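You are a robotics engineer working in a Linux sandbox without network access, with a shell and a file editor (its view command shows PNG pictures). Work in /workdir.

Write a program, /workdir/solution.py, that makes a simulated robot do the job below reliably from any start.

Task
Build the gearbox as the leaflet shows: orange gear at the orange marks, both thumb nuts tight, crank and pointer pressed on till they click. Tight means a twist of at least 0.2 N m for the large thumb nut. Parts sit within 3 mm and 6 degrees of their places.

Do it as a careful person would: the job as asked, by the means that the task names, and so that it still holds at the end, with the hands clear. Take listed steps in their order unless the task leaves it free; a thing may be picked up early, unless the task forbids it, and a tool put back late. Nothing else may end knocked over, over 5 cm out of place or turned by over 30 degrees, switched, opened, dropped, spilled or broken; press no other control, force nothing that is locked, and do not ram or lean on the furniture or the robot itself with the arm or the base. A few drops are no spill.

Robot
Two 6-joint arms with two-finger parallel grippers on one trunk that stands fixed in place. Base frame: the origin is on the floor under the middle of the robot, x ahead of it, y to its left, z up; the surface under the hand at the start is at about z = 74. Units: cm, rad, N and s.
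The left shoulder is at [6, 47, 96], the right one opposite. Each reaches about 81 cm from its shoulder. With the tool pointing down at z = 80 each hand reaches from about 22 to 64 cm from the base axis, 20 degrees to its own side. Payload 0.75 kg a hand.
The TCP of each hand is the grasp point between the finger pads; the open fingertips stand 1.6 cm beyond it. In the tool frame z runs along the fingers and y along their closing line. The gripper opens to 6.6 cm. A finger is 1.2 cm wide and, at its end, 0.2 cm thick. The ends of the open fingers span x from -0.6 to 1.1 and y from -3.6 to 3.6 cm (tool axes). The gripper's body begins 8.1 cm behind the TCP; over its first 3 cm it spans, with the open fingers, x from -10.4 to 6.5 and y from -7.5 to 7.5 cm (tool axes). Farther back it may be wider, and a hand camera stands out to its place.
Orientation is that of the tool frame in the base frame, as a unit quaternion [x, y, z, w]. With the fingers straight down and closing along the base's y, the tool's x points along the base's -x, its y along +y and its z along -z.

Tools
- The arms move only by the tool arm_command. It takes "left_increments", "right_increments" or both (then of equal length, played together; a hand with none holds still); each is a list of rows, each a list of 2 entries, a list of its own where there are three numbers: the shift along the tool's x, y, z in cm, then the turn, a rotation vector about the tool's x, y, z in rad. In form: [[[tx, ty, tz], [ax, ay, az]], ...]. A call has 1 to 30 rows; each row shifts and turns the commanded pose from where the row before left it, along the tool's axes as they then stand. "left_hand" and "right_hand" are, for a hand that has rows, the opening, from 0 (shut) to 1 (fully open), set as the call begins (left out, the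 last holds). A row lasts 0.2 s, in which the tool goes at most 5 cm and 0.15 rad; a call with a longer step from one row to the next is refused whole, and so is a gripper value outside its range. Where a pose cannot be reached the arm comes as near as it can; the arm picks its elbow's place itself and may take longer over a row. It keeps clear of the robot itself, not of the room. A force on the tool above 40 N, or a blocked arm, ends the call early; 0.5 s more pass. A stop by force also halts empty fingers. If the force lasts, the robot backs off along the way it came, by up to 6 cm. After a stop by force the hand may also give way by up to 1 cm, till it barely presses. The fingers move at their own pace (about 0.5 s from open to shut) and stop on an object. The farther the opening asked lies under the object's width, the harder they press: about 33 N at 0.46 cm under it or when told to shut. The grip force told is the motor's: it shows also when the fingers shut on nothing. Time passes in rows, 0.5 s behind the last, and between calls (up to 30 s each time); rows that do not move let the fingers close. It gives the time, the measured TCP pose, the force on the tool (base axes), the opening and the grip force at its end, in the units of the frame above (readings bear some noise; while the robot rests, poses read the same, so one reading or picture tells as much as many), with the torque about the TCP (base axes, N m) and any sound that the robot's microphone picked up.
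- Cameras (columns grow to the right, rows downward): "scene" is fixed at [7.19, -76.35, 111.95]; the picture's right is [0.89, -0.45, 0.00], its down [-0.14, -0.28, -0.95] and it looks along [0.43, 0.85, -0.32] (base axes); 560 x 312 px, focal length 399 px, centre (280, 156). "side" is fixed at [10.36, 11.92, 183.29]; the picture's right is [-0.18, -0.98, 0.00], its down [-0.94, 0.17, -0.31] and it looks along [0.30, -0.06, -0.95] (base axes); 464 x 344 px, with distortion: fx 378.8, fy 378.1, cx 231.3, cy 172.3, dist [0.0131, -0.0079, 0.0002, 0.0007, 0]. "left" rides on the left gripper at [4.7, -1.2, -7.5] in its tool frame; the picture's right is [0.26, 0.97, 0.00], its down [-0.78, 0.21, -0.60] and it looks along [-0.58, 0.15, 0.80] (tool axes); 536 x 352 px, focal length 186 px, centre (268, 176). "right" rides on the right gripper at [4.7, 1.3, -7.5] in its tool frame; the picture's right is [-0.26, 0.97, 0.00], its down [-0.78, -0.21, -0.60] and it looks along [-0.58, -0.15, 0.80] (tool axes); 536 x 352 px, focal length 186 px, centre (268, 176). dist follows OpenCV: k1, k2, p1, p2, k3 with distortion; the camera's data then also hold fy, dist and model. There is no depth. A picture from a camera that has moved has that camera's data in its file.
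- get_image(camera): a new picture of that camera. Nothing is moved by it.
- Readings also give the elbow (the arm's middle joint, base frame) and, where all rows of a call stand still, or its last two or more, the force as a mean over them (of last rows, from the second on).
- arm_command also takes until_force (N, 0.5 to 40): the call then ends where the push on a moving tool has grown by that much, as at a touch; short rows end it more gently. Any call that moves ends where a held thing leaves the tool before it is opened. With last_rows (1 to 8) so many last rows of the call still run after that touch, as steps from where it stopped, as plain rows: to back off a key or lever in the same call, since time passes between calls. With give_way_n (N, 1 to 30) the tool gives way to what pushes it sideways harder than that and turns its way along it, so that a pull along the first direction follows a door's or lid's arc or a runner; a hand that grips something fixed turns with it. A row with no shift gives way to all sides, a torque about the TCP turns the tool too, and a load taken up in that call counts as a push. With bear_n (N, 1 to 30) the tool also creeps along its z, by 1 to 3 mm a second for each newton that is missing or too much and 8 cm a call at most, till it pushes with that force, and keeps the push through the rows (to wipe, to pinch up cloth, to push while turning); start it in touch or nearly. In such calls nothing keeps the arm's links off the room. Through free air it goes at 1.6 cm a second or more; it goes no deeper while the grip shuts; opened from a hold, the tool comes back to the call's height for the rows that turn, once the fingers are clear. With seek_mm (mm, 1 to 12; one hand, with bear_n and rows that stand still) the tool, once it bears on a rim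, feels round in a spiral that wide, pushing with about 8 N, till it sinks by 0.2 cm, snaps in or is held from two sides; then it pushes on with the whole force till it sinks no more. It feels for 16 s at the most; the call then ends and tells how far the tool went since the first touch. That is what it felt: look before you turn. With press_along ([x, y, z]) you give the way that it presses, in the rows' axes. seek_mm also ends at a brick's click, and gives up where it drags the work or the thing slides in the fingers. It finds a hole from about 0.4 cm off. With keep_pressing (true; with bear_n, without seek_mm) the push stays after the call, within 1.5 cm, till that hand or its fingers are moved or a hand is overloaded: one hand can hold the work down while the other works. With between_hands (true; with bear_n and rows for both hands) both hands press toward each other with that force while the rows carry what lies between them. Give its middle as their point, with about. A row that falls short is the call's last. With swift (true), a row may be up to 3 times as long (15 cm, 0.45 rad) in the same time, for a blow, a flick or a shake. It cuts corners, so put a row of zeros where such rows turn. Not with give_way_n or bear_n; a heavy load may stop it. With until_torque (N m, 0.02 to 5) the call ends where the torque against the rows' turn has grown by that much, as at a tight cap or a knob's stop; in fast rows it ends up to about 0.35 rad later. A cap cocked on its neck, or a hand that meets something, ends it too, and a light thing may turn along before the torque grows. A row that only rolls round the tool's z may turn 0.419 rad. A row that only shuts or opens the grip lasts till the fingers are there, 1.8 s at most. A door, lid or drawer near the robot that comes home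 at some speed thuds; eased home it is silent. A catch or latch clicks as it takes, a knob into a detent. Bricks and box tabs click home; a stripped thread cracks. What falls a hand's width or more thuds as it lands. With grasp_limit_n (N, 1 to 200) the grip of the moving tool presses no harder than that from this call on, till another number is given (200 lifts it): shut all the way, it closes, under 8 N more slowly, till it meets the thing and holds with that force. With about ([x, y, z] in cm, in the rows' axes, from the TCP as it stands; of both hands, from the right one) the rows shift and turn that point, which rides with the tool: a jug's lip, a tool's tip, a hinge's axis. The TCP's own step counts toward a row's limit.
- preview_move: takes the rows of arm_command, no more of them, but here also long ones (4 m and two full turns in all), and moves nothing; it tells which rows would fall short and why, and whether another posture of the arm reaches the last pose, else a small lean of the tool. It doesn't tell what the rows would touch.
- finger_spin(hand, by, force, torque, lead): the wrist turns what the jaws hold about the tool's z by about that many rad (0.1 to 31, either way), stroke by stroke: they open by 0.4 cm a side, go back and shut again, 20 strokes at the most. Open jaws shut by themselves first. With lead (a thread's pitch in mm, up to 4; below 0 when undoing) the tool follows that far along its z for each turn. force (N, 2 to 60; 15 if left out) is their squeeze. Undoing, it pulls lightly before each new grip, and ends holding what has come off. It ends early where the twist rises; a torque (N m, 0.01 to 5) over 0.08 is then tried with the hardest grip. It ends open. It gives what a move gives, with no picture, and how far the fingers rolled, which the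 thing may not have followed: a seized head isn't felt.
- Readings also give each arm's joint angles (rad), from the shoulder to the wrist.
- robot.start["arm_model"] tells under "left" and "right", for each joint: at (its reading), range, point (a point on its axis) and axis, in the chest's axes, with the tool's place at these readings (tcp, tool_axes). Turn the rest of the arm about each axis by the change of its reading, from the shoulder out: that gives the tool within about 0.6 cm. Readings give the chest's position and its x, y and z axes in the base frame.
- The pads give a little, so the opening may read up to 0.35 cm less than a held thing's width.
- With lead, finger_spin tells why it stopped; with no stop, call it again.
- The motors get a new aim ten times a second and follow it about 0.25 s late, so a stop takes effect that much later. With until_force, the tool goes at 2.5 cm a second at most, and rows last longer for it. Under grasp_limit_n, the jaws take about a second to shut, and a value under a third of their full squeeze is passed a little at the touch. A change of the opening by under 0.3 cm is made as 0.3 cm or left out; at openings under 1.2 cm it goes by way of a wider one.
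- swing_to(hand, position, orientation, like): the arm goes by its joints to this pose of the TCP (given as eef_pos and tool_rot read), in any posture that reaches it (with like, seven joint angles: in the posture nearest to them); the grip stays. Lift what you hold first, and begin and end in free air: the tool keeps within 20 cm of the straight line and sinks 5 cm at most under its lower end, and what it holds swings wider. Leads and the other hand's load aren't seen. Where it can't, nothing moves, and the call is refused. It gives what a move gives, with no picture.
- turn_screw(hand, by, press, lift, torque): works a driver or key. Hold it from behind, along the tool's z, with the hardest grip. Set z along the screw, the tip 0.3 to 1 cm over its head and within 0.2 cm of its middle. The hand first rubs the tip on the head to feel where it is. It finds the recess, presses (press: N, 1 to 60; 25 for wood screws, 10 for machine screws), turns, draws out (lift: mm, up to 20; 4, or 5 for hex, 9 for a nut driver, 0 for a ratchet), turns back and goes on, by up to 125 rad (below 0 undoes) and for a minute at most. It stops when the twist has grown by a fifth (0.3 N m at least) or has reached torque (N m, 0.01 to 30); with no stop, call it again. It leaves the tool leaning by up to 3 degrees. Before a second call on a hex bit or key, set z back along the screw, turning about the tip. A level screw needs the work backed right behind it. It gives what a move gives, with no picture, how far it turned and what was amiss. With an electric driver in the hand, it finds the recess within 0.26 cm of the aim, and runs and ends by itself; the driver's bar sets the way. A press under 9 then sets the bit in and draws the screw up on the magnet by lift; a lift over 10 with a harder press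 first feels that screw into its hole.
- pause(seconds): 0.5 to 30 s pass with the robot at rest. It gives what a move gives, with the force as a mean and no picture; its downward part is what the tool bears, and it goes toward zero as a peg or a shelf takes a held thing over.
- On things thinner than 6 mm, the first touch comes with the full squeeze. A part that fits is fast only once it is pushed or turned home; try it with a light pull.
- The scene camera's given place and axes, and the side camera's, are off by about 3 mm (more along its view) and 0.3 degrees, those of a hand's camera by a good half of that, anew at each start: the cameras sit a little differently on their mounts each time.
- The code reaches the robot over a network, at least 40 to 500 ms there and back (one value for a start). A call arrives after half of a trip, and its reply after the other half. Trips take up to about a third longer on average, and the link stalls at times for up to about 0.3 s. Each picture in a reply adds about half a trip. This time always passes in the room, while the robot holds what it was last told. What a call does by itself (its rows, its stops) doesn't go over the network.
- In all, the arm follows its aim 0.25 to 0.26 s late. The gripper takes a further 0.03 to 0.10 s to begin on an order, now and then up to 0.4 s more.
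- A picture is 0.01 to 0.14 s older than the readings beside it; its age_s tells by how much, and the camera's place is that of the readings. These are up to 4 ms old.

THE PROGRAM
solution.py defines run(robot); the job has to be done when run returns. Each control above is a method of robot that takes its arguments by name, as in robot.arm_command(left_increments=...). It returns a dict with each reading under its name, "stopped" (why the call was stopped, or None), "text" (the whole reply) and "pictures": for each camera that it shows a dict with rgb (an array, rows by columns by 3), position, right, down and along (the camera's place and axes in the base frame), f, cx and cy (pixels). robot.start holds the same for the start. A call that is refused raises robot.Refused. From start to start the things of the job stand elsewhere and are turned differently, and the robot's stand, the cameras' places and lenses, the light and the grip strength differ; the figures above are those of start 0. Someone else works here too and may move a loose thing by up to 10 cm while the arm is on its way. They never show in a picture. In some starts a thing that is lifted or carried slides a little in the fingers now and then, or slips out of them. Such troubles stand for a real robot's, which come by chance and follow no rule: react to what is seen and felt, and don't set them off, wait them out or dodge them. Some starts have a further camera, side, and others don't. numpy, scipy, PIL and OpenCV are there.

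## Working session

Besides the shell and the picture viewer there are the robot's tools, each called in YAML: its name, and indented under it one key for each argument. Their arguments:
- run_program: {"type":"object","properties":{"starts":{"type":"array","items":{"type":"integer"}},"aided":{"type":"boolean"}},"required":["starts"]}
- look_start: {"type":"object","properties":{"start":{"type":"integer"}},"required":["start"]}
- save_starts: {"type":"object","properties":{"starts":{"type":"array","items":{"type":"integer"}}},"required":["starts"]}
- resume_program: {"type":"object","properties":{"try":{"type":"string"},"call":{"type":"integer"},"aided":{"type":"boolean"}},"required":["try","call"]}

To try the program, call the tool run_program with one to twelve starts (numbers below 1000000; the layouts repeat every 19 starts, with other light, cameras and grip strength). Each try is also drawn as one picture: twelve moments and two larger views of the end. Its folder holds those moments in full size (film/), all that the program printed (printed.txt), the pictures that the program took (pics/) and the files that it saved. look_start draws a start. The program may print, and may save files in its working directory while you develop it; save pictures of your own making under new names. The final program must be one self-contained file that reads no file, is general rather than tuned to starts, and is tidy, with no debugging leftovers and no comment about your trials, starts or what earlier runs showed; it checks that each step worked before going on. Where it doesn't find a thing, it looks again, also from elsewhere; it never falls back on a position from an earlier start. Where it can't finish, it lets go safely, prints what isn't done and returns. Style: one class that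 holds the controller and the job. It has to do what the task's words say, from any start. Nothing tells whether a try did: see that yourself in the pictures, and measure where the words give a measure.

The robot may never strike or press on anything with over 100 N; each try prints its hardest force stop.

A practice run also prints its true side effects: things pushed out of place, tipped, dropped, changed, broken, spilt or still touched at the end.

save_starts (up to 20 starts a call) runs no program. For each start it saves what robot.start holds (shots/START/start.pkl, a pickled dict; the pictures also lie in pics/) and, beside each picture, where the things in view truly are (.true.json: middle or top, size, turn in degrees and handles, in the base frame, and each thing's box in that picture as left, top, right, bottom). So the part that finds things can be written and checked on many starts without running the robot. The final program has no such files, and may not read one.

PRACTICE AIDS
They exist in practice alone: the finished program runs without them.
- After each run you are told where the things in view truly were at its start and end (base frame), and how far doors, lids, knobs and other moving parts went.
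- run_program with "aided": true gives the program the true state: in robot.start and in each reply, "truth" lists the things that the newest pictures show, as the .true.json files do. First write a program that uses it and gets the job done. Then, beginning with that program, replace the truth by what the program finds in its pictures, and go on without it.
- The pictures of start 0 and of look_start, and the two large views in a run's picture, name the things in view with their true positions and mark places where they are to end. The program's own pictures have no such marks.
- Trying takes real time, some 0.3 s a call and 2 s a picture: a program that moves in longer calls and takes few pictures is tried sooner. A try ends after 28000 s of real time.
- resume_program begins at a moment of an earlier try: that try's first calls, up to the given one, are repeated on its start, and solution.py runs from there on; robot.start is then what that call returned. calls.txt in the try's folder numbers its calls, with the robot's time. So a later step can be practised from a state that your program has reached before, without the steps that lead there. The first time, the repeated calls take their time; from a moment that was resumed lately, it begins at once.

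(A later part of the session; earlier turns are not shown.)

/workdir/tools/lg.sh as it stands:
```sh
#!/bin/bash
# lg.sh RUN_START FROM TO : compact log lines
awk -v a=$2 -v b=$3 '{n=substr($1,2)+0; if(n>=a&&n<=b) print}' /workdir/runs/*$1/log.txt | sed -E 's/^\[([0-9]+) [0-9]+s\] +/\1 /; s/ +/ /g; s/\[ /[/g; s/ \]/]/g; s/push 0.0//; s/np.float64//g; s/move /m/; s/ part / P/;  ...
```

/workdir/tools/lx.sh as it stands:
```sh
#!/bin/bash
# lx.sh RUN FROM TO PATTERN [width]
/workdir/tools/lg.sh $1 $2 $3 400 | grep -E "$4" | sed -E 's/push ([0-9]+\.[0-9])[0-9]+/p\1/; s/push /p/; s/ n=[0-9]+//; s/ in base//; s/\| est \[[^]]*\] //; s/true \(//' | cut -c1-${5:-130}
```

run_program:
  starts: [133,134,135,136,137,138,139,140,141,142,143,144]
  aided: true

```text
start 133: the program ran to its end; ended at 1401 s after 766 calls; force stops 0; side effects: none; picture: runs/041_start133/film.png
truly, at the start (base frame, cm): gearbox base middle [43.4, 4.3, 79.0], turned -82.0 degrees; orange gear shaft middle [53.8, 17.0, 78.6], turned -172.0 degrees; blue gear shaft middle [28.2, 33.2, 77.8], turned 149.0 degrees; yellow gear shaft middle [67.5, 39.3, 77.8], turned -1.0 degrees; green gear shaft middle [47.7, 30.5, 77.4], turned -33.0 degrees; red-sealed bearing middle [45.3, -13.8, 75.3], turned -94.0 degrees; red-sealed bearing middle [44.9, -18.8, 75.3], turned -94.0 degrees; red-sealed bearing middle [44.6, -23.7, 75.3], turned -94.0 degrees; red-sealed bearing middle [44.2, -28.7, 75.3], turned -94.0 degrees; red-sealed bearing middle [39.1, -13.3, 75.3], turned -94.0 degrees; red-sealed bearing middle [38.8, -18.3, 75.3], turned -94.0 degrees; red-sealed bearing middle [38.4, -23.3, 75.3], turned -94.0 degrees; red-sealed bearing middle [38.1, -28.3,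 75.3], turned -94.0 degrees; bearing bridge middle [50.9, -24.2, 75.8], turned -94.0 degrees; pillar sleeve middle [24.8, 46.7, 76.5], turned 6.0 degrees; pillar sleeve middle [48.1, 36.1, 76.9], turned 104.0 degrees
truly, at the end (base frame, cm): gearbox base middle [43.4, 4.3, 79.0], turned -82.0 degrees; orange gear shaft middle [53.8, 17.0, 78.6], turned -172.0 degrees; blue gear shaft middle [28.2, 33.2, 77.8], turned 149.0 degrees; yellow gear shaft middle [67.5, 39.3, 77.8], turned -1.0 degrees; green gear shaft middle [47.7, 30.5, 77.4], turned -33.0 degrees; red-sealed bearing middle [45.3, -13.8, 75.3], turned -94.0 degrees; red-sealed bearing middle [44.9, -18.8, 75.3], turned -94.0 degrees; red-sealed bearing middle [44.6, -23.7, 75.3], turned -94.0 degrees; red-sealed bearing middle [44.2, -28.7, 75.3], turned -94.0 degrees; red-sealed bearing middle [39.1, -13.3, 75.3], turned -94.0 degrees; red-sealed bearing middle [38.8, -18.3, 75.3], turned -94.0 degrees; red-sealed bearing middle [38.4, -23.3, 75.3], turned -94.0 degrees; red-sealed bearing middle [38.1, -28.3, 75.3], turned -94.0 degrees; bearing bridge middle [43.4, 4.3, 81.6], turned -82.0 degrees; pillar sleeve middle [45.0, -5.8, 78.6], turned 123.0 degrees; pillar sleeve middle [41.9, 14.4, 78.6], turned 8.0 degrees
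[] calls 119 cpu 29 missing [] leaflet True
The thumb nut does not sit right; trying again.
Setback: the thumb nut is not where it was; trying again.
Setback: the thumb nut is not where it was; trying again.
Setback: the thumb nut did not go over its stud; trying again.
Setback: the thumb nut did not go over its stud; trying again.
The thumb nut does not sit right; trying again.
Setback: the thumb nut did not go over its stud; trying again.
Setback: the thumb nut is not where it was; trying again.
FAILED step 15                               ~~~~~^^^^^^
  File "/tmp/gb.py", line 2213, in fit
    raise Unfinished(f'the {step.parts[0].name} could not be fitted')
gb.Unfinished: the thumb nut could not be fitted

start 134: the program ran to its end; ended at 1168 s after 469 calls; force stops 0; side effects: none; picture: runs/041_start134/film.png
truly, at the start (base frame, cm): gearbox base middle [46.0, 6.3, 79.0], turned -82.0 degrees; orange gear shaft middle [61.0, 43.3, 78.6], turned -111.0 degrees; blue gear shaft middle [39.5, 27.3, 78.2], turned -11.0 degrees; yellow gear shaft middle [39.3, 46.4, 77.8], turned 96.0 degrees; green gear shaft middle [63.9, 34.1, 78.6], turned 0.0 degrees; red-sealed bearing middle [44.5, -14.3, 75.3], turned -85.0 degrees; red-sealed bearing middle [44.9, -19.3, 75.3], turned -85.0 degrees; red-sealed bearing middle [45.3, -24.3, 75.3], turned -85.0 degrees; red-sealed bearing middle [45.7, -29.3, 75.3], turned -85.0 degrees; red-sealed bearing middle [38.3, -14.8, 75.3], turned -85.0 degrees; red-sealed bearing middle [38.7, -19.8, 75.3], turned -85.0 degrees; red-sealed bearing middle [39.1, -24.8, 75.3], turned -85.0 degrees; red-sealed bearing middle [39.5, -29.8, 75.3], turned -85.0 degrees; bearing bridge middle [51.6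, -23.8, 75.8], turned -85.0 degrees; pillar sleeve middle [28.8, 25.2, 76.5], turned 21.0 degrees; pillar sleeve middle [35.3, 9.0, 76.5], turned 74.0 degrees
truly, at the end (base frame, cm): gearbox base middle [46.0, 6.3, 79.0], turned -82.0 degrees; orange gear shaft middle [61.0, 43.3, 78.6], turned -111.0 degrees; blue gear shaft middle [39.5, 27.3, 78.2], turned -11.0 degrees; yellow gear shaft middle [39.3, 46.4, 77.8], turned 96.0 degrees; green gear shaft middle [63.9, 34.1, 78.6], turned 0.0 degrees; red-sealed bearing middle [44.4, -14.3, 75.3], turned -85.0 degrees; red-sealed bearing middle [44.9, -19.3, 75.3], turned -85.0 degrees; red-sealed bearing middle [45.3, -24.3, 75.3], turned -85.0 degrees; red-sealed bearing middle [45.7, -29.3, 75.3], turned -85.0 degrees; red-sealed bearing middle [38.3, -14.8, 75.3], turned -85.0 degrees; red-sealed bearing middle [38.7, -19.8, 75.3], turned -85.0 degrees; red-sealed bearing middle [39.1, -24.8, 75.3], turned -85.0 degrees; red-sealed bearing middle [39.5, -29.8, 75.3], turned -85.0 degrees; bearing bridge middle [45.9, 6.3, 81.6], turned -82.0 degrees; pillar sleeve middle [47.5, -3.8, 78.6], turned -151.0 degrees; pillar sleeve middle [44.5, 16.5, 78.6], turned 83.0 degrees
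['OFF yellow gear shaft [-0.2  0.3  0. ] tilt 6/14'] calls 118 cpu 25 missing [] leaflet True
The thumb nut does not sit right; trying again.

start 135: the program ran to its end; ended at 1204 s after 651 calls; force stops 0; side effects: none; picture: runs/041_start135/film.png
truly, at the start (base frame, cm): gearbox base middle [48.1, -0.3, 79.0], turned -86.0 degrees; orange gear shaft middle [42.7, 35.1, 79.0], turned -158.0 degrees; blue gear shaft middle [49.1, 17.7, 78.2], turned -76.0 degrees; yellow gear shaft middle [30.9, 25.4, 77.8], turned -157.0 degrees; green gear shaft middle [65.0, 30.5, 78.6], turned 58.0 degrees; red-sealed bearing middle [49.5, -18.7, 75.3], turned -86.0 degrees; red-sealed bearing middle [49.9, -23.7, 75.3], turned -86.0 degrees; red-sealed bearing middle [50.2, -28.7, 75.3], turned -86.0 degrees; red-sealed bearing middle [50.6, -33.7, 75.3], turned -86.0 degrees; red-sealed bearing middle [43.4, -19.1, 75.3], turned -86.0 degrees; red-sealed bearing middle [43.7, -24.1, 75.3], turned -86.0 degrees; red-sealed bearing middle [44.0, -29.1, 75.3], turned -86.0 degrees; red-sealed bearing middle [44.4, -34.1, 75.3], turned -86.0 degrees; bearing bridge middle [56.5, -28.3, 75.8], turned -86.0 degrees; pillar sleeve middle [56.1, 9.8, 76.5], turned -129.0 degrees; pillar sleeve middle [49.5, 35.0, 76.9], turned 76.0 degrees
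truly, at the end (base frame, cm): gearbox base middle [47.9, -0.4, 79.0], turned -85.0 degrees; orange gear shaft middle [42.7, 35.1, 79.0], turned -158.0 degrees; blue gear shaft middle [49.1, 17.7, 78.2], turned -76.0 degrees; yellow gear shaft middle [30.9, 25.4, 77.8], turned -157.0 degrees; green gear shaft middle [65.0, 30.5, 78.6], turned 58.0 degrees; red-sealed bearing middle [49.5, -18.7, 75.3], turned -86.0 degrees; red-sealed bearing middle [49.9, -23.7, 75.3], turned -86.0 degrees; red-sealed bearing middle [50.2, -28.7, 75.3], turned -86.0 degrees; red-sealed bearing middle [50.6, -33.7, 75.3], turned -86.0 degrees; red-sealed bearing middle [43.4, -19.1, 75.3], turned -86.0 degrees; red-sealed bearing middle [43.7, -24.1, 75.3], turned -86.0 degrees; red-sealed bearing middle [44.0, -29.1, 75.3], turned -86.0 degrees; red-sealed bearing middle [44.4, -34.1, 75.3], turned -86.0 degrees; bearing bridge middle [47.9, -0.4, 81.6], turned -85.0 degrees; pillar sleeve middle [47.1, 9.8, 78.6], turned -107.0 degrees; pillar sleeve middle [48.8, -10.5, 78.6], turned 4.0 degrees
['OFF red-sealed bearing [0.8 0.5 0. ] tilt 0/0', 'OFF red-sealed bearing [0.8 0.5 0.1] tilt 0/0', 'OFF red-sealed bearing [0.9 0.5 0.1] tilt 0/0', 'OFF red-sealed bearing [0.9 0.5 0.1] tilt 0/0', 'OFF red-sealed bearing [0.9 0.4 0.1] tilt 0/0', 'OFF red-sealed bearing [0.8 0.4 0.1] tilt 0/0', 'OFF bearing bridge [0.8 0.6 0.2] tilt 0/0'] calls 122 cpu 24 missing [] leaflet True
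Setback: the thumb nut did not go over its stud; trying again.
Setback: the thumb nut is not where it was; trying again.
Setback: the thumb nut is not where it was; trying again.
Setback: the thumb nut did not go over its stud; trying again.
Setback: the thumb nut is not where it was; trying again.
Setback: the thumb nut is not where it was; trying again.
The thumb nut does not sit right; trying again.
Setback: the fingers did not get to the thumb nut; trying again.
FAILED step 15                               ~~~~~^^^^^^
  File "/tmp/gb.py", line 2213, in fit
    raise Unfinished(f'the {step.parts[0].name} could not be fitted')
gb.Unfinished: the thumb nut could not be fitted

start 136: the program ran to its end; ended at 776 s after 382 calls; force stops 0; side effects: none; picture: runs/041_start136/film.png
truly, at the start (base frame, cm): gearbox base middle [48.7, 4.9, 79.0], turned -109.0 degrees; orange gear shaft middle [37.9, 38.6, 78.6], turned 120.0 degrees; blue gear shaft middle [62.2, 35.8, 77.8], turned -36.0 degrees; yellow gear shaft middle [33.2, 26.2, 77.8], turned -35.0 degrees; green gear shaft middle [54.3, 54.8, 78.6], turned 179.0 degrees; red-sealed bearing middle [50.0, -13.6, 75.3], turned -90.0 degrees; red-sealed bearing middle [50.0, -18.6, 75.3], turned -90.0 degrees; red-sealed bearing middle [49.9, -23.6, 75.3], turned -90.0 degrees; red-sealed bearing middle [49.9, -28.6, 75.3], turned -90.0 degrees; red-sealed bearing middle [43.8, -13.5, 75.3], turned -90.0 degrees; red-sealed bearing middle [43.8, -18.5, 75.3], turned -90.0 degrees; red-sealed bearing middle [43.7, -23.5, 75.3], turned -90.0 degrees; red-sealed bearing middle [43.7, -28.5, 75.3], turned -90.0 degrees; bearing bridge middle [56.2, -23.6, 75.8], turned -90.0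 degrees; pillar sleeve middle [46.3, 42.6, 76.9], turned 174.0 degrees; pillar sleeve middle [50.5, 43.1, 76.9], turned 75.0 degrees
truly, at the end (base frame, cm): gearbox base middle [48.1, 5.1, 79.0], turned -108.0 degrees; orange gear shaft middle [37.9, 38.6, 78.6], turned 120.0 degrees; blue gear shaft middle [62.2, 35.8, 77.8], turned -36.0 degrees; yellow gear shaft middle [33.2, 26.2, 77.8], turned -35.0 degrees; green gear shaft middle [54.3, 54.8, 78.6], turned 179.0 degrees; red-sealed bearing middle [50.0, -13.6, 75.3], turned -90.0 degrees; red-sealed bearing middle [50.0, -18.6, 75.3], turned -90.0 degrees; red-sealed bearing middle [49.9, -23.6, 75.3], turned -90.0 degrees; red-sealed bearing middle [49.9, -28.6, 75.3], turned -90.0 degrees; red-sealed bearing middle [43.8, -13.5, 75.3], turned -90.0 degrees; red-sealed bearing middle [43.8, -18.5, 75.3], turned -90.0 degrees; red-sealed bearing middle [43.7, -23.5, 75.3], turned -90.0 degrees; red-sealed bearing middle [43.7, -28.5, 75.3], turned -90.0 degrees; bearing bridge middle [48.0, 5.1, 81.6], turned -109.0 degrees; pillar sleeve middle [44.8, -4.5, 78.6], turned -172.0 degrees; pillar sleeve middle [51.3, 14.8, 78.6], turned 39.0 degrees
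[] calls 115 cpu 25 missing [] leaflet True
Setback: the thumb nut is not where it was; trying again.

start 137: the program ran to its end; ended at 1011 s after 528 calls; force stops 0; side effects: none; picture: runs/041_start137/film.png
truly, at the start (base frame, cm): gearbox base middle [45.6, 6.7, 79.0], turned -89.0 degrees; orange gear shaft middle [54.7, 8.9, 78.6], turned 99.0 degrees; blue gear shaft middle [33.3, 10.1, 77.8], turned -148.0 degrees; yellow gear shaft middle [57.3, 40.8, 78.2], turned 178.0 degrees; green gear shaft middle [41.1, 56.2, 78.6], turned -128.0 degrees; red-sealed bearing middle [47.0, -12.6, 75.3], turned -94.0 degrees; red-sealed bearing middle [46.6, -17.6, 75.3], turned -94.0 degrees; red-sealed bearing middle [46.2, -22.5, 75.3], turned -94.0 degrees; red-sealed bearing middle [45.9, -27.5, 75.3], turned -94.0 degrees; red-sealed bearing middle [40.8, -12.1, 75.3], turned -94.0 degrees; red-sealed bearing middle [40.4, -17.1, 75.3], turned -94.0 degrees; red-sealed bearing middle [40.1, -22.1, 75.3], turned -94.0 degrees; red-sealed bearing middle [39.7, -27.1, 75.3], turned -94.0 degrees; bearing bridge middle [52.5, -23.0, 75.8], turned -94.0 degrees; pillar sleeve middle [28.5, 28.8, 76.5], turned 40.0 degrees; pillar sleeve middle [61.4, 33.6, 76.5], turned 51.0 degrees
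truly, at the end (base frame, cm): gearbox base middle [45.5, 6.7, 79.0], turned -90.0 degrees; orange gear shaft middle [54.7, 8.9, 78.6], turned 99.0 degrees; blue gear shaft middle [33.3, 10.1, 77.8], turned -148.0 degrees; yellow gear shaft middle [57.3, 40.8, 78.2], turned 178.0 degrees; green gear shaft middle [41.1, 56.2, 78.6], turned -128.0 degrees; red-sealed bearing middle [47.0, -12.6, 75.3], turned -94.0 degrees; red-sealed bearing middle [46.6, -17.6, 75.3], turned -94.0 degrees; red-sealed bearing middle [46.2, -22.5, 75.3], turned -94.0 degrees; red-sealed bearing middle [45.9, -27.5, 75.3], turned -94.0 degrees; red-sealed bearing middle [40.8, -12.1, 75.3], turned -94.0 degrees; red-sealed bearing middle [40.4, -17.1, 75.3], turned -94.0 degrees; red-sealed bearing middle [40.1, -22.1, 75.3], turned -94.0 degrees; red-sealed bearing middle [39.7, -27.1, 75.3], turned -94.0 degrees; bearing bridge middle [45.5, 6.7, 81.6], turned -90.0 degrees; pillar sleeve middle [45.5, 16.9, 78.6], turned 36.0 degrees; pillar sleeve middle [45.6, -3.5, 78.6], turned -10.0 degrees
[] calls 118 cpu 26 missing [] leaflet True
The thumb nut does not sit right; trying again.
Setback: the fingers did not get to the thumb nut; trying again.
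Setback: the fingers did not get to the thumb nut; trying again.
Setback: the thumb nut is not where it was; trying again.

start 138: the program ran to its end; ended at 995 s after 461 calls; force stops 0; side effects: gb nut0 on the floor; picture: runs/041_start138/film.png
truly, at the start (base frame, cm): gearbox base middle [46.2, 1.4, 79.0], turned -91.0 degrees; orange gear shaft middle [56.0, 33.6, 79.0], turned 0.0 degrees; blue gear shaft middle [35.6, 18.0, 77.8], turned 173.0 degrees; yellow gear shaft middle [36.1, 9.5, 77.8], turned 166.0 degrees; green gear shaft middle [36.1, 37.8, 78.6], turned -24.0 degrees; red-sealed bearing middle [50.6, -18.6, 75.3], turned -93.0 degrees; red-sealed bearing middle [50.3, -23.5, 75.3], turned -93.0 degrees; red-sealed bearing middle [50.0, -28.5, 75.3], turned -93.0 degrees; red-sealed bearing middle [49.7, -33.5, 75.3], turned -93.0 degrees; red-sealed bearing middle [44.4, -18.2, 75.3], turned -93.0 degrees; red-sealed bearing middle [44.1, -23.2, 75.3], turned -93.0 degrees; red-sealed bearing middle [43.8, -28.2, 75.3], turned -93.0 degrees; red-sealed bearing middle [43.5, -33.2, 75.3], turned -93.0 degrees; bearing bridge middle [56.3, -28.9, 75.8], turned -93.0 degrees; pillar sleeve middle [64.0, 31.5, 76.5], turned -28.0 degrees; pillar sleeve middle [34.8, -6.4, 76.5], turned 58.0 degrees
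truly, at the end (base frame, cm): gearbox base middle [46.0, 1.5, 79.0], turned -92.0 degrees; orange gear shaft middle [56.0, 33.6, 79.0], turned 0.0 degrees; blue gear shaft middle [35.6, 18.0, 77.8], turned 173.0 degrees; yellow gear shaft middle [36.1, 9.5, 77.8], turned 166.0 degrees; green gear shaft middle [36.1, 37.8, 78.6], turned -24.0 degrees; red-sealed bearing middle [50.6, -18.6, 75.3], turned -93.0 degrees; red-sealed bearing middle [50.3, -23.5, 75.3], turned -93.0 degrees; red-sealed bearing middle [50.0, -28.5, 75.3], turned -93.0 degrees; red-sealed bearing middle [49.7, -33.5, 75.3], turned -93.0 degrees; red-sealed bearing middle [44.4, -18.2, 75.3], turned -93.0 degrees; red-sealed bearing middle [44.1, -23.2, 75.3], turned -93.0 degrees; red-sealed bearing middle [43.8, -28.2, 75.3], turned -93.0 degrees; red-sealed bearing middle [43.5, -33.1, 75.3], turned -93.0 degrees; bearing bridge middle [46.0, 1.4, 81.6], turned -92.0 degrees; pillar sleeve middle [45.7, -8.8, 78.6], turned -10.0 degrees; pillar sleeve middle [46.3, 11.7, 78.6], turned 69.0 degrees
['OFF red-sealed bearing [-0.1 -0.9 -0. ] tilt 0/0', 'OFF red-sealed bearing [-0.2 -1.  -0. ] tilt 0/0', 'OFF red-sealed bearing [-0.3 -1.  -0. ] tilt 0/0', 'OFF red-sealed bearing [-0.5 -1.   0.1] tilt 0/0', 'OFF red-sealed bearing [-0.4 -0.8  0. ] tilt 0/0', 'OFF red-sealed bearing [-0.5 -0.8  0.1] tilt 0/0', 'OFF pillar sleeve [ 0.7 -1.  -0.1] tilt 1/0', 'OFF bearing bridge [-0.3 -1.1  0. ] tilt 0/0', 'OFF orange gear shaft [ 0.6 -0.8  0.1] tilt 1/0'] calls 120 cpu 26 missing [] leaflet True
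The thumb nut does not sit right; trying again.
Setback: the thumb nut is not where it was; trying again.
FAILED step 15 alse
                        ~~~~~~~~~~~~^^^^^^^^^^^^^^^^^^^^^^^
  File "/tmp/gb.py", line 2145, in pick_up
    raise Unfinished(f'no {parts[0].name} was found')
gb.Unfinished: no thumb nut was found

start 139: the program ran to its end; ended at 977 s after 466 calls; force stops 0; side effects: none; picture: runs/041_start139/film.png
truly, at the start (base frame, cm): gearbox base middle [53.3, 15.2, 79.0], turned -88.0 degrees; orange gear shaft middle [60.3, 54.3, 79.0], turned 146.0 degrees; blue gear shaft middle [61.0, 39.0, 78.2], turned 172.0 degrees; yellow gear shaft middle [41.3, 61.4, 77.8], turned 2.0 degrees; green gear shaft middle [42.1, 26.5, 78.6], turned 54.0 degrees; red-sealed bearing middle [55.0, -3.2, 75.3], turned -89.0 degrees; red-sealed bearing middle [55.1, -8.2, 75.3], turned -89.0 degrees; red-sealed bearing middle [55.2, -13.2, 75.3], turned -89.0 degrees; red-sealed bearing middle [55.3, -18.2, 75.3], turned -89.0 degrees; red-sealed bearing middle [48.8, -3.3, 75.3], turned -89.0 degrees; red-sealed bearing middle [48.9, -8.3, 75.3], turned -89.0 degrees; red-sealed bearing middle [49.0, -13.3, 75.3], turned -89.0 degrees; red-sealed bearing middle [49.1, -18.3, 75.3], turned -89.0 degrees; bearing bridge middle [61.5, -13.1, 75.8], turned -89.0 degrees; pillar sleeve middle [33.5, 31.3, 76.5], turned -36.0 degrees; pillar sleeve middle [53.1, 65.2, 76.5], turned -28.0 degrees
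truly, at the end (base frame, cm): gearbox base middle [53.1, 15.3, 79.0], turned -88.0 degrees; orange gear shaft middle [60.3, 54.3, 79.0], turned 146.0 degrees; blue gear shaft middle [61.0, 39.0, 78.2], turned 172.0 degrees; yellow gear shaft middle [41.3, 61.4, 77.8], turned 2.0 degrees; green gear shaft middle [42.1, 26.5, 78.6], turned 54.0 degrees; red-sealed bearing middle [55.0, -3.2, 75.3], turned -89.0 degrees; red-sealed bearing middle [55.1, -8.2, 75.3], turned -89.0 degrees; red-sealed bearing middle [55.2, -13.2, 75.3], turned -89.0 degrees; red-sealed bearing middle [55.3, -18.2, 75.3], turned -89.0 degrees; red-sealed bearing middle [48.8, -3.3, 75.3], turned -89.0 degrees; red-sealed bearing middle [48.9, -8.3, 75.3], turned -89.0 degrees; red-sealed bearing middle [49.0, -13.3, 75.3], turned -89.0 degrees; red-sealed bearing middle [49.1, -18.3, 75.3], turned -89.0 degrees; bearing bridge middle [53.1, 15.3, 81.6], turned -88.0 degrees; pillar sleeve middle [52.8, 25.5, 78.6], turned -36.0 degrees; pillar sleeve middle [53.4, 5.1, 78.6], turned -54.0 degrees
['OFF pillar sleeve [-1.   0.4  0.1] tilt 1/0', 'OFF yellow gear shaft [-1.   0.3  0.1] tilt 1/0'] calls 121 cpu 26 missing [] leaflet True
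Setback: the thumb nut is not where it was; trying again.
The thumb nut does not sit right; trying again.

start 140: the program ran to its end; ended at 1020 s after 507 calls; force stops 0; side effects: none; picture: runs/041_start140/film.png
truly, at the start (base frame, cm): gearbox base middle [50.3, 0.3, 79.0], turned -68.0 degrees; orange gear shaft middle [67.2, 41.7, 78.6], turned -104.0 degrees; blue gear shaft middle [32.6, 1.4, 77.8], turned 67.0 degrees; yellow gear shaft middle [56.4, 22.1, 78.2], turned 27.0 degrees; green gear shaft middle [31.3, 31.1, 78.6], turned -41.0 degrees; red-sealed bearing middle [48.5, -18.6, 75.3], turned -87.0 degrees; red-sealed bearing middle [48.8, -23.5, 75.3], turned -87.0 degrees; red-sealed bearing middle [49.1, -28.5, 75.3], turned -87.0 degrees; red-sealed bearing middle [49.4, -33.5, 75.3], turned -87.0 degrees; red-sealed bearing middle [42.3, -18.9, 75.3], turned -87.0 degrees; red-sealed bearing middle [42.6, -23.9, 75.3], turned -87.0 degrees; red-sealed bearing middle [42.9, -28.9, 75.3], turned -87.0 degrees; red-sealed bearing middle [43.2, -33.9, 75.3], turned -87.0 degrees; bearing bridge middle [55.4, -28.2, 75.8], turned -87.0 degrees; pillar sleeve middle [66.8, 24.2, 76.5], turned -118.0 degrees; pillar sleeve middle [37.3, 8.8, 76.5], turned -8.0 degrees
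truly, at the end (base frame, cm): gearbox base middle [50.5, 0.3, 79.0], turned -69.0 degrees; orange gear shaft middle [67.2, 41.7, 78.6], turned -104.0 degrees; blue gear shaft middle [32.6, 1.4, 77.8], turned 67.0 degrees; yellow gear shaft middle [56.3, 22.2, 78.2], turned 27.0 degrees; green gear shaft middle [31.3, 31.1, 78.6], turned -41.0 degrees; red-sealed bearing middle [48.5, -18.6, 75.3], turned -87.0 degrees; red-sealed bearing middle [48.8, -23.5, 75.3], turned -87.0 degrees; red-sealed bearing middle [49.1, -28.5, 75.3], turned -87.0 degrees; red-sealed bearing middle [49.4, -33.5, 75.3], turned -87.0 degrees; red-sealed bearing middle [42.3, -18.9, 75.3], turned -87.0 degrees; red-sealed bearing middle [42.6, -23.9, 75.3], turned -87.0 degrees; red-sealed bearing middle [42.9, -28.9, 75.3], turned -87.0 degrees; red-sealed bearing middle [43.2, -33.9, 75.3], turned -87.0 degrees; bearing bridge middle [50.4, 0.3, 81.6], turned -69.0 degrees; pillar sleeve middle [54.2, -9.2, 78.6], turned -158.0 degrees; pillar sleeve middle [46.7, 9.8, 78.6], turned -1.0 degrees
['OFF pillar sleeve [ 0.8 -0.7  0.1] tilt 0/0', 'OFF orange gear shaft [ 1.1 -0.7  0.1] tilt 0/0', 'OFF yellow gear shaft [ 0.9 -0.6  0. ] tilt 0/0', 'OFF green gear shaft [ 0.9 -0.2 -0. ] tilt 0/0'] calls 114 cpu 26 missing [] leaflet True
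Setback: the bridge slipped out of the fingers; trying again.
Setback: the thumb nut is not where it was; trying again.
The thumb nut does not sit right; trying again.
Setback: the thumb nut is not where it was; trying again.

start 141: the program ran to its end; ended at 1191 s after 546 calls; force stops 0; side effects: none; picture: runs/041_start141/film.png
truly, at the start (base frame, cm): gearbox base middle [49.8, -1.1, 79.0], turned -81.0 degrees; orange gear shaft middle [32.1, 22.3, 78.6], turned 34.0 degrees; blue gear shaft middle [36.8, 6.2, 77.8], turned 50.0 degrees; yellow gear shaft middle [64.9, 35.6, 77.8], turned 116.0 degrees; green gear shaft middle [57.5, 23.1, 79.0], turned 108.0 degrees; red-sealed bearing middle [50.3, -18.4, 75.3], turned -89.0 degrees; red-sealed bearing middle [50.4, -23.4, 75.3], turned -89.0 degrees; red-sealed bearing middle [50.4, -28.4, 75.3], turned -89.0 degrees; red-sealed bearing middle [50.5, -33.4, 75.3], turned -89.0 degrees; red-sealed bearing middle [44.1, -18.5, 75.3], turned -89.0 degrees; red-sealed bearing middle [44.2, -23.5, 75.3], turned -89.0 degrees; red-sealed bearing middle [44.2, -28.5, 75.3], turned -89.0 degrees; red-sealed bearing middle [44.3, -33.5, 75.3], turned -89.0 degrees; bearing bridge middle [56.7, -28.3, 75.8], turned -89.0 degrees; pillar sleeve middle [40.0, 27.5, 76.9], turned 57.0 degrees; pillar sleeve middle [31.6, 37.2, 76.5], turned 85.0 degrees
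truly, at the end (base frame, cm): gearbox base middle [49.5, -1.0, 79.0], turned -80.0 degrees; orange gear shaft middle [32.1, 22.3, 78.6], turned 34.0 degrees; blue gear shaft middle [36.8, 6.2, 77.8], turned 50.0 degrees; yellow gear shaft middle [64.9, 35.6, 77.8], turned 116.0 degrees; green gear shaft middle [57.5, 23.1, 79.0], turned 108.0 degrees; red-sealed bearing middle [50.3, -18.4, 75.3], turned -89.0 degrees; red-sealed bearing middle [50.4, -23.4, 75.3], turned -89.0 degrees; red-sealed bearing middle [50.4, -28.4, 75.3], turned -89.0 degrees; red-sealed bearing middle [50.5, -33.4, 75.3], turned -89.0 degrees; red-sealed bearing middle [44.1, -18.5, 75.3], turned -89.0 degrees; red-sealed bearing middle [44.2, -23.5, 75.3], turned -89.0 degrees; red-sealed bearing middle [44.2, -28.5, 75.3], turned -89.0 degrees; red-sealed bearing middle [44.3, -33.5, 75.3], turned -89.0 degrees; bearing bridge middle [49.5, -1.0, 81.6], turned -80.0 degrees; pillar sleeve middle [47.6, 9.0, 78.6], turned 55.0 degrees; pillar sleeve middle [51.3, -11.1, 78.6], turned 18.0 degrees
[] calls 118 cpu 26 missing [] leaflet True
The thumb nut does not sit right; trying again.
Setback: the fingers did not get to the thumb nut; trying again.
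Setback: the fingers did not get to the thumb nut; trying again.
Setback: the thumb nut is not where it was; trying again.

start 142: the program ran to its end; ended at 1102 s after 563 calls; force stops 0; side effects: none; picture: runs/041_start142/film.png
truly, at the start (base frame, cm): gearbox base middle [45.4, -6.2, 79.0], turned -87.0 degrees; orange gear shaft middle [55.5, 16.7, 79.0], turned -62.0 degrees; blue gear shaft middle [34.4, -2.0, 77.8], turned 96.0 degrees; yellow gear shaft middle [33.2, 23.2, 77.8], turned -67.0 degrees; green gear shaft middle [42.7, 40.7, 78.6], turned -139.0 degrees; red-sealed bearing middle [49.6, -23.2, 75.3], turned -92.0 degrees; red-sealed bearing middle [49.4, -28.2, 75.3], turned -92.0 degrees; red-sealed bearing middle [49.3, -33.2, 75.3], turned -92.0 degrees; red-sealed bearing middle [49.2, -38.2, 75.3], turned -92.0 degrees; red-sealed bearing middle [43.4, -23.1, 75.3], turned -92.0 degrees; red-sealed bearing middle [43.2, -28.1, 75.3], turned -92.0 degrees; red-sealed bearing middle [43.1, -33.1, 75.3], turned -92.0 degrees; red-sealed bearing middle [43.0, -38.1, 75.3], turned -92.0 degrees; bearing bridge middle [55.6, -33.4, 75.8], turned -92.0 degrees; pillar sleeve middle [51.2, 28.1, 76.9], turned -70.0 degrees; pillar sleeve middle [51.6, 42.2, 76.5], turned -120.0 degrees
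truly, at the end (base frame, cm): gearbox base middle [45.4, -6.2, 79.0], turned -87.0 degrees; orange gear shaft middle [55.5, 16.7, 79.0], turned -62.0 degrees; blue gear shaft middle [34.4, -2.0, 77.8], turned 96.0 degrees; yellow gear shaft middle [33.2, 23.2, 77.8], turned -67.0 degrees; green gear shaft middle [42.7, 40.7, 78.6], turned -139.0 degrees; red-sealed bearing middle [49.6, -23.2, 75.3], turned -92.0 degrees; red-sealed bearing middle [49.4, -28.2, 75.3], turned -92.0 degrees; red-sealed bearing middle [49.3, -33.2, 75.3], turned -92.0 degrees; red-sealed bearing middle [49.2, -38.2, 75.3], turned -92.0 degrees; red-sealed bearing middle [43.4, -23.1, 75.3], turned -92.0 degrees; red-sealed bearing middle [43.2, -28.1, 75.3], turned -92.0 degrees; red-sealed bearing middle [43.1, -33.1, 75.3], turned -92.0 degrees; red-sealed bearing middle [43.0, -38.1, 75.3], turned -92.0 degrees; bearing bridge middle [45.4, -6.2, 81.6], turned -87.0 degrees; pillar sleeve middle [44.9, 4.0, 78.6], turned -83.0 degrees; pillar sleeve middle [46.0, -16.5, 78.6], turned -160.0 degrees
[] calls 120 cpu 26 missing [] leaflet True
Setback: the thumb nut did not go over its stud; trying again.
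The thumb nut does not sit right; trying again.
Setback: the thumb nut is not where it was; trying again.

start 143: the program ran to its end; ended at 1073 s after 466 calls; force stops 0; side effects: none; picture: runs/041_start143/film.png
truly, at the start (base frame, cm): gearbox base middle [44.8, 14.1, 79.0], turned -83.0 degrees; orange gear shaft middle [60.9, 50.9, 78.6], turned 21.0 degrees; blue gear shaft middle [69.3, 46.1, 77.8], turned -61.0 degrees; yellow gear shaft middle [34.6, 46.7, 77.8], turned -68.0 degrees; green gear shaft middle [32.2, 56.6, 78.6], turned 143.0 degrees; red-sealed bearing middle [48.8, -3.4, 75.3], turned -87.0 degrees; red-sealed bearing middle [49.0, -8.3, 75.3], turned -87.0 degrees; red-sealed bearing middle [49.2, -13.3, 75.3], turned -87.0 degrees; red-sealed bearing middle [49.5, -18.3, 75.3], turned -87.0 degrees; red-sealed bearing middle [42.6, -3.6, 75.3], turned -87.0 degrees; red-sealed bearing middle [42.8, -8.6, 75.3], turned -87.0 degrees; red-sealed bearing middle [43.1, -13.6, 75.3], turned -87.0 degrees; red-sealed bearing middle [43.3, -18.6, 75.3], turned -87.0 degrees; bearing bridge middle [55.5, -13.0, 75.8], turned -87.0 degrees; pillar sleeve middle [33.5, 19.3, 76.5], turned -11.0 degrees; pillar sleeve middle [54.0, 15.2, 76.5], turned 14.0 degrees
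truly, at the end (base frame, cm): gearbox base middle [44.7, 14.1, 79.0], turned -83.0 degrees; orange gear shaft middle [60.9, 50.9, 78.6], turned 21.0 degrees; blue gear shaft middle [69.3, 46.1, 77.8], turned -61.0 degrees; yellow gear shaft middle [34.6, 46.7, 77.8], turned -68.0 degrees; green gear shaft middle [32.2, 56.6, 78.6], turned 143.0 degrees; red-sealed bearing middle [48.8, -3.2, 75.3], turned -87.0 degrees; red-sealed bearing middle [49.0, -8.2, 75.3], turned -87.0 degrees; red-sealed bearing middle [49.3, -13.2, 75.3], turned -87.0 degrees; red-sealed bearing middle [49.5, -18.2, 75.3], turned -87.0 degrees; red-sealed bearing middle [42.6, -3.5, 75.3], turned -87.0 degrees; red-sealed bearing middle [42.8, -8.5, 75.3], turned -87.0 degrees; red-sealed bearing middle [43.1, -13.5, 75.3], turned -87.0 degrees; red-sealed bearing middle [43.3, -18.5, 75.3], turned -87.0 degrees; bearing bridge middle [44.7, 14.1, 81.6], turned -83.0 degrees; pillar sleeve middle [43.3, 24.3, 78.6], turned 9.0 degrees; pillar sleeve middle [46.0, 4.0, 78.6], turned -8.0 degrees
[] calls 122 cpu 26 missing [] leaflet True
The thumb nut does not sit right; trying again.

start 144: the program ran to its end; ended at 1205 s after 634 calls; force stops 0; side effects: none; picture: runs/041_start144/film.png
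truly, at the start (base frame, cm): gearbox base middle [53.9, 9.4, 79.0], turned -105.0 degrees; orange gear shaft middle [55.9, 55.4, 78.6], turned 139.0 degrees; blue gear shaft middle [58.4, 31.7, 78.2], turned 176.0 degrees; yellow gear shaft middle [44.2, 58.9, 77.8], turned 17.0 degrees; green gear shaft middle [39.1, 29.0, 78.6], turned 130.0 degrees; red-sealed bearing middle [54.0, -8.5, 75.3], turned -90.0 degrees; red-sealed bearing middle [54.0, -13.5, 75.3], turned -90.0 degrees; red-sealed bearing middle [54.0, -18.5, 75.3], turned -90.0 degrees; red-sealed bearing middle [54.0, -23.5, 75.3], turned -90.0 degrees; red-sealed bearing middle [47.8, -8.5, 75.3], turned -90.0 degrees; red-sealed bearing middle [47.8, -13.5, 75.3], turned -90.0 degrees; red-sealed bearing middle [47.8, -18.5, 75.3], turned -90.0 degrees; red-sealed bearing middle [47.8, -23.5, 75.3], turned -90.0 degrees; bearing bridge middle [60.3, -18.5, 75.8], turned -90.0 degrees; pillar sleeve middle [40.1, 20.5, 76.5], turned 83.0 degrees; pillar sleeve middle [41.5, 7.4, 76.5], turned -7.0 degrees
truly, at the end (base frame, cm): gearbox base middle [53.4, 9.4, 79.0], turned -103.0 degrees; orange gear shaft middle [55.9, 55.4, 78.6], turned 139.0 degrees; blue gear shaft middle [58.4, 31.7, 78.2], turned 176.0 degrees; yellow gear shaft middle [44.2, 58.9, 77.8], turned 17.0 degrees; green gear shaft middle [39.1, 29.0, 78.6], turned 130.0 degrees; red-sealed bearing middle [54.0, -8.5, 75.3], turned -90.0 degrees; red-sealed bearing middle [54.0, -13.5, 75.3], turned -90.0 degrees; red-sealed bearing middle [54.0, -18.5, 75.3], turned -90.0 degrees; red-sealed bearing middle [54.0, -23.5, 75.3], turned -90.0 degrees; red-sealed bearing middle [47.8, -8.5, 75.3], turned -90.0 degrees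; red-sealed bearing middle [47.8, -13.5, 75.3], turned -90.0 degrees; red-sealed bearing middle [47.8, -18.5, 75.3], turned -90.0 degrees; red-sealed bearing middle [47.8, -23.5, 75.3], turned -90.0 degrees; bearing bridge middle [53.3, 9.4, 81.6], turned -103.0 degrees; pillar sleeve middle [55.6, 19.3, 78.6], turned 84.0 degrees; pillar sleeve middle [51.1, -0.5, 78.6], turned -15.0 degrees
[] calls 128 cpu 29 missing [] leaflet True
Setback: the bridge slipped out of the fingers; trying again.
The thumb nut does not sit right; trying again.
Setback: the thumb nut did not go over its stud; trying again.
Setback: the thumb nut is not where it was; trying again.
```

```bash
cd /workdir/tools; for s in 134 143 136 138; do echo == $s; ./lx.sh 041_start$s 0 9999 "STEP 15|RELEASE thumb|TAKE thumb|strokes|WRENCH|PRINT|DONE 1[56]|NUTH|INSPECT thumb|RETRY" 125 | sed -n '/STEP 15/,$p' | awk '/NUTH/{printf "%s ", $3; n=1; next} {if(n) print ""; n=0; print}' | sed 's/| true None//; s/thumb nut//' | head -40; done
```

```text
== 134
241 === STEP 15 
241 TAKE  right cost 14.17 grip 52.0 final False at [46.9 -34.1 75] tilt 178
262 RELEASE  [20.82 -17.75 1.33] axis [-0.987 0.159] 
265 TAKE  left cost 5.2 grip 52.0 final True at [32 -16.3 75.3] tilt 87
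296 RELEASE  [-10.22 0.19 9.31] axis [0.004 -0.012] 
299 strokes left [0 220 200]
0.1 0.03 0.03 -0.04 -0.05 
328 PRINT The  does not sit right; trying again.
328 TAKE  left cost 12.91 grip 52.0 final False at [44.7 16.6 82.7] tilt 180
347 RELEASE  [-39.42 -13.56 1.25] axis [-0.99 0.142] 
350 TAKE  left cost 5.91 grip 52.0 final True at [27.1 43.9 75.3] tilt 89
386 RELEASE  [-10.11 0.2 9.47] axis [-0.002 -0.006] 
389 strokes left [0 220 200]
0.73 0.63 0.53 0.46 0.37 0.29 0.22 0.16 0.07 -0.0 -0.03 -0.09 
464 WRENCH 0.343
466 DONE 15 in 225 calls sup 0.98  [-10.27 0.04 8.06] axis [0.003 -0.001] 
== 143
239 === STEP 15 
239 TAKE  right cost 13.61 grip -42.0 final False at [49.8 -23.2 75] tilt 178
262 RELEASE  [-0.61 -12.67 1.14] axis [-0.992 0.125] 
265 TAKE  left cost 5.52 grip 52.0 final True at [32 14.1 75.3] tilt 90
291 RELEASE  [-10.19 -0.04 9.35] axis [-0.005 0.007] 
294 strokes left [0 210 200]
0.03 -0.04 -0.0 0.02 0.01 
323 PRINT The  does not sit right; trying again.
323 TAKE  left cost 12.52 grip -42.0 final False at [43.1 24.4 82.8] tilt 180
343 RELEASE  [-13.73 -10.65 1.34] axis [0.801 -0.599] 
346 TAKE  left cost 4.77 grip 52.0 final True at [31.8 26 75.3] tilt 90
382 RELEASE  [-10.3 0.04 9.29] axis [0.003 0.002] 
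385 strokes left [0 210 200]
0.76 0.7 0.64 0.58 0.52 0.44 0.36 0.27 0.19 0.11 0.05 0.02 
461 WRENCH 0.298
463 DONE 15 in 224 calls sup 0.98  [-10.2 -0.04 8.15] axis [0.003 -0.001] 
== 136
220 === STEP 15 
220 TAKE  right cost 14.12 grip -38.0 final False at [50 -33.4 75] tilt 178
224 PRINT Setback: the  is not where it was; trying again.
233 INSPECT  [53 -32.5 74.9] -> [([53.1, -32.5, 74.8], 1, (0.88), True, (1.0))]
233 TAKE  right cost 2.62 grip 0.0 final False at [53.1 -32.5 74.8] tilt 1
252 RELEASE  [8.35 -14.57 0.18] axis [0.006 -0.003] 
255 TAKE  left cost 0.16 grip 8.0 final True at [32 2 74.7] tilt 0
277 RELEASE  [-10.16 0.03 9.34] axis [0.005 0.022] 
280 strokes left [0 190 200]
0.68 0.58 0.5 0.42 0.36 0.28 0.2 0.13 0.07 0.01 -0.03 -0.09 
377 WRENCH 0.346
379 DONE 15 in 159 calls sup 0.92  [-10.26 -0.07 8.06] axis [0.003 -0.002] 
== 138
222 === STEP 15 
222 TAKE  right cost 14.0 grip -38.0 final False at [49 -39.6 75.1] tilt 178
243 RELEASE  [29.94 -12.27 1.26] axis [-0.837 -0.547] 
246 TAKE  right cost 6.04 grip 47.0 final True at [32.1 -28 75.2] tilt 90
270 RELEASE  [-10.14 0.03 9.17] axis [0.006 -0.002] 
273 strokes left [0 210 200]
0.08 0.0 -0.02 -0.03 0.01 
304 PRINT The  does not sit right; trying again.
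304 TAKE  left cost 12.75 grip 52.0 final False at [46.6 10.9 82.8] tilt 180
327 RELEASE  [-41.87 -21.67 5.55] axis [-0.891 0.455] 
330 PRINT Setback: the  is not where it was; trying again.
```

```bash
cd /workdir/tools; ./lg.sh 041_start138 304 331 170 | head -50; for s in 133 135 137 ; do echo == $s; ./lx.sh 041_start$s 0 9999 "STEP 15|RELEASE thumb|TAKE thumb|WRENCH|PRINT|DONE 1[56]|NUTH|INSPECT thumb|RETRY" 125 | sed -n '/STEP 15/,$p' | awk '/NUTH/{printf "%s ", $3; n=1; next} {if(n) print ""; n=0; print}' | sed 's/| true None//; s/thumb nut//; s/trying again//' | head -40; done
```

```text
304 ml n=6 e[1.2 -0.7 3.4] F [3 -3 -1]  
304 PRINT The thumb nut does not sit right; trying again.
304 TAKE thumb nut left cost 12.75 grip 52.0 final False at [46.6 10.9 82.8] tilt 180
305 ml n=15 e[-0.2 -1.1 0.2] F [-0 -0 0]  
306 look l 
307 ml n=8 e[0.4 -0.2 0.1] F [0 0 1]  
308 look l brid:0.5
309 ml n=4 e[-0.8 -0.1 -0.1] F [-1 1 2]  
310 look l brid:0.4
312 ml n=7 e[2.3 -0.3 2.3] F [3 -1 -2]  P[-10.14 0.12 12.17] [0 0.01]
313 look l brid:0.7 thum:1.0
313 in hand [0.14 0.02 -0.08] [-0.02 0.01] open 2.52
314 !! arm_command None {} OUT OF REACH
314 ml n=31 e[0 -0.3 39.9] F [0 0 1]  P[-41.76 -21.53 7.39] [-0.89 0.46]
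315 look l gree:0.1 thum:0.7
316 !! arm_command None {} OUT OF REACH
316 ml n=10 e[0.1 0.6 53.7] F [-0 0 1]  P[-41.82 -21.53 7.34] [-0.89 0.46]
317 look l thum:0.7
318 !! arm_command None {} OUT OF REACH
318 ml n=10 e[-1.4 2.9 53.8] F [1 0 1]  P[-42.06 -21.68 7.33] [-0.89 0.46]
319 look l thum:0.7
320 ml n=8 e[-2 1 -1.8] F [1 -2 -1]  P[-41.88 -21.67 6.9] [-0.89 0.46]
321 ml n=2 e[-3 1.6 -2.8] F [-2 0 2]  P[-41.95 -21.79 6.56] [-0.89 0.46]
322 ml n=3 e[-1.7 1 -0.7] F [-0 0 -1]  P[-41.88 -21.66 6.5] [-0.89 0.46]
323 ml n=3 e[-0.6 0.7 -1.3] F [-0 -1 2]  P[-41.86 -21.54 6.2] [-0.89 0.46]
324 ml n=2 e[-1.5 0.7 -2.5] F [0 0 1]  P[-41.85 -21.63 5.82] [-0.89 0.46]
325 ml n=2 e[-1.7 0.9 -0.5] F [-1 1 0]  P[-41.87 -21.65 5.78] [-0.89 0.46]
326 ml n=3 e[-1.9 0.9 1] F [-0 0 0]  P[-41.86 -21.67 5.68] [-0.89 0.46]
327 ml n=3 e[-1.8 1 2.3] F [-1 1 1]  P[-41.87 -21.67 5.55] [-0.89 0.45]
327 RELEASE thumb nut in base [-41.87 -21.67 5.55] axis [-0.891 0.455] | est [26.8 44.1 79.57] | true None
329 !! arm_command None {'heard': 'thud'} 
329 ml n=8 e[-1.4 1.4 3] F [-0 0 -2]  
330 look l thum:0.0
330 LOSE thumb nut
330 PRINT Setback: the thumb nut is not where it was; trying again.
331 ml n=3 e[-1.2 0.8 2.4] F [1 -0 -2]  
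== 133
222 === STEP 15 
222 TAKE  right cost 13.27 grip -38.0 final False at [44.1 -33.9 74.9] tilt 177
241 RELEASE  [46.37 6.61 1.31] axis [-0.989 0.149] 
244 TAKE  right cost 5.32 grip 52.0 final True at [57 -40 75.2] tilt 91
268 RELEASE  [-10.26 0.11 9.49] axis [0.001 -0.002] 
-0.0 -0.08 -0.09 -0.05 -0.11 
309 PRINT The  does not sit right; .
309 TAKE  left cost 13.43 grip -42.0 final False at [42.1 14.4 82.7] tilt 180
327 RELEASE  [-36.78 18.91 1.38] axis [-0.989 0.145] 
330 TAKE  left cost 7.12 grip 52.0 final True at [57.5 44 75.4] tilt 91
353 RELEASE  [-10.07 0.05 9.46] axis [-0.001 0.005] 
356 PRINT Setback: the  is not where it was; .
366 RETRY  lost True stayed False
374 INSPECT  [55.8 23.3 75.5] -> [([55.7, 23.1, 75.4], 90, (0.75), True, (1.0))]
383 TAKE  left cost 0.62 grip 0.0 final False at [55.7 23.1 75.4] tilt 90
402 RELEASE  [-24.66 -13.35 1.25] axis [1 0.001] 
413 INSPECT  [26.9 26.1 75.5] -> [([27.0, 26.1, 75.4], 91, (0.81), True, (0.76))]
413 TAKE  left cost 12.02 grip 52.0 final False at [27 26.1 75.4] tilt 91
432 RELEASE  [11.9 -13.47 1.21] axis [0.989 -0.148] 
435 PRINT Setback: the  is not where it was; .
435 RETRY  lost True stayed False
445 INSPECT  [32.3 -9.4 75.5] -> [([32.4, -9.3, 75.3], 89, (0.75), True, (0.81))]
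445 TAKE  right cost 6.92 grip 52.0 final True at [32.4 -9.3 75.3] tilt 89
518 PRINT Setback: the  did not go over its stud; .
528 RELEASE  [43.4 -8.89 0.97] axis [0.151 0.989] 
530 RETRY  lost False stayed False
530 TAKE  right cost 5.06 grip 52.0 final True at [42 -39.9 74.9] tilt 90
591 PRINT Setback: the  did not go over its stud; .
601 RELEASE  [42.42 -13.78 0.99] axis [0.628 0.778] 
603 RETRY  lost False stayed False
603 TAKE  right cost 5.55 grip 52.0 final True at [37 -40 75] tilt 90
627 RELEASE  [-10.23 0.1 9.48] axis [-0.001 -0.001] 
-0.01 -0.07 -0.07 0.04 -0.05 
662 PRINT The  does not sit right; .
662 TAKE  left cost 13.98 grip -42.0 final False at [42.2 14.4 82.7] tilt 180
683 RELEASE  [-36.69 18.92 1.47] axis [-0.99 0.143] 
686 TAKE  left cost 8.61 grip 52.0 final True at [57.4 44 75.4] tilt 90
749 PRINT Setback: the  did not go over its stud; .
756 RELEASE  [0.21 -11.37 1.79] axis [0.781 -0.624] 
758 RETRY  lost False stayed False
== 135
238 === STEP 15 
238 TAKE  right cost 12.86 grip 52.0 final False at [51.9 -38.2 75.2] tilt 177
256 RELEASE  [33.38 -18.79 1.33] axis [-0.898 -0.44] 
259 TAKE  right cost 5.02 grip 52.0 final True at [31.8 -34.3 75.3] tilt 89
332 PRINT Setback: the  did not go over its stud; .
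342 RELEASE  [27.59 -14.31 0.96] axis [-0.436 0.9] 
344 RETRY  lost False stayed False
344 TAKE  right cost 14.88 grip 52.0 final False at [37 -28 75] tilt 90
356 PRINT Setback: the  is not where it was; .
356 RETRY  lost True stayed False
366 INSPECT  [37.8 -28.3 75.5] -> [([37.9, -28.3, 75.4], 90, (0.72), True, (0.89))]
366 TAKE  right cost 16.18 grip 52.0 final False at [37.9 -28.3 75.4] tilt 90
393 RELEASE  [33.68 -18.99 1.27] axis [-0.899 -0.439] 
396 PRINT Setback: the  is not where it was; .
396 RETRY  lost True stayed False
405 INSPECT  [32.3 -34.6 75.5] -> [([32.4, -34.5, 75.2], 90, (0.83), True, (1.0))]
405 TAKE  right cost 6.35 grip 52.0 final True at [32.4 -34.5 75.2] tilt 90
471 PRINT Setback: the  did not go over its stud; .
481 RELEASE  [27.75 -14.27 0.93] axis [-0.44 0.898] 
483 RETRY  lost False stayed False
483 TAKE  right cost 16.02 grip 52.0 final False at [37 -28.1 75] tilt 90
486 PRINT Setback: the  is not where it was; .
486 RETRY  lost True stayed False
496 INSPECT  [37.1 -27.5 75.5] -> [([37.2, -27.5, 75.3], 90, (0.71), True, (0.89))]
496 TAKE  right cost 17.39 grip 52.0 final False at [37.2 -27.5 75.3] tilt 90
524 RELEASE  [33.77 -19.01 1.21] axis [-0.901 -0.435] 
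527 PRINT Setback: the  is not where it was; .
527 RETRY  lost True stayed False
536 INSPECT  [32.3 -34.7 75.5] -> [([32.4, -34.6, 75.2], 91, (0.83), True, (1.0))]
536 TAKE  right cost 7.59 grip 52.0 final True at [32.4 -34.6 75.2] tilt 91
566 RELEASE  [-10.25 0.22 8.87] axis [-0.001 0.001] 
-0.03 -0.08 -0.12 -0.08 -0.06 
599 PRINT The  does not sit right; .
599 TAKE  left cost 12.49 grip 52.0 final False at [47.6 10.3 82.7] tilt 180
623 RELEASE  [-40.16 -17.5 1.17] axis [0.813 -0.582] 
626 TAKE  left cost 5.18 grip 52.0 final True at [26.7 38 75.2] tilt 85
646 PRINT Setback: the fingers did not get to the ; .
== 137
231 === STEP 15 
231 TAKE  right cost 14.05 grip 52.0 final False at [45.2 -32.8 75.2] tilt 178
249 RELEASE  [23.12 -13.72 1.65] axis [-1 0.002] 
252 TAKE  left cost 4.89 grip 47.0 final True at [32 -16.1 75.6] tilt 86
282 RELEASE  [-10.29 0.04 9.26] axis [0 0.007] 
0.03 0.01 0.02 0.0 0.03 
314 PRINT The  does not sit right; .
314 TAKE  left cost 12.36 grip 52.0 final False at [45.2 16.5 82.8] tilt 180
332 RELEASE  [-32.19 -17.82 1.26] axis [0.864 -0.504] 
335 TAKE  left cost 4.73 grip 52.0 final True at [27.3 38.1 75.3] tilt 89
355 PRINT Setback: the fingers did not get to the ; .
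355 TAKE  left cost 6.73 grip 52.0 final True at [27.3 38.2 75.3] tilt 93
376 PRINT Setback: the fingers did not get to the ; .
376 TAKE  left cost 10.23 grip 52.0 final False at [27.3 38.2 75.4] tilt 96
403 RELEASE  [-31.28 -18.5 3.16] axis [-0.861 0.509] 
406 PRINT Setback: the  is not where it was; .
416 INSPECT  [26 36.3 74.9] -> [([26.1, 36.3, 74.2], 0, (0.88), True, (1.0))]
416 TAKE  left cost 1.11 grip 8.0 final True at [26.1 36.3 74.2] tilt 0
439 RELEASE  [-10.23 -0.11 9.19] axis [-0.001 -0.005] 
0.69 0.68 0.61 0.51 0.47 0.39 0.33 0.26 0.2 0.13 0.07 0.04 
523 WRENCH 0.312
525 DONE 15 in 294 calls sup 0.98  [-10.22 -0.03 8.17] axis [0.004 -0.001] 
```

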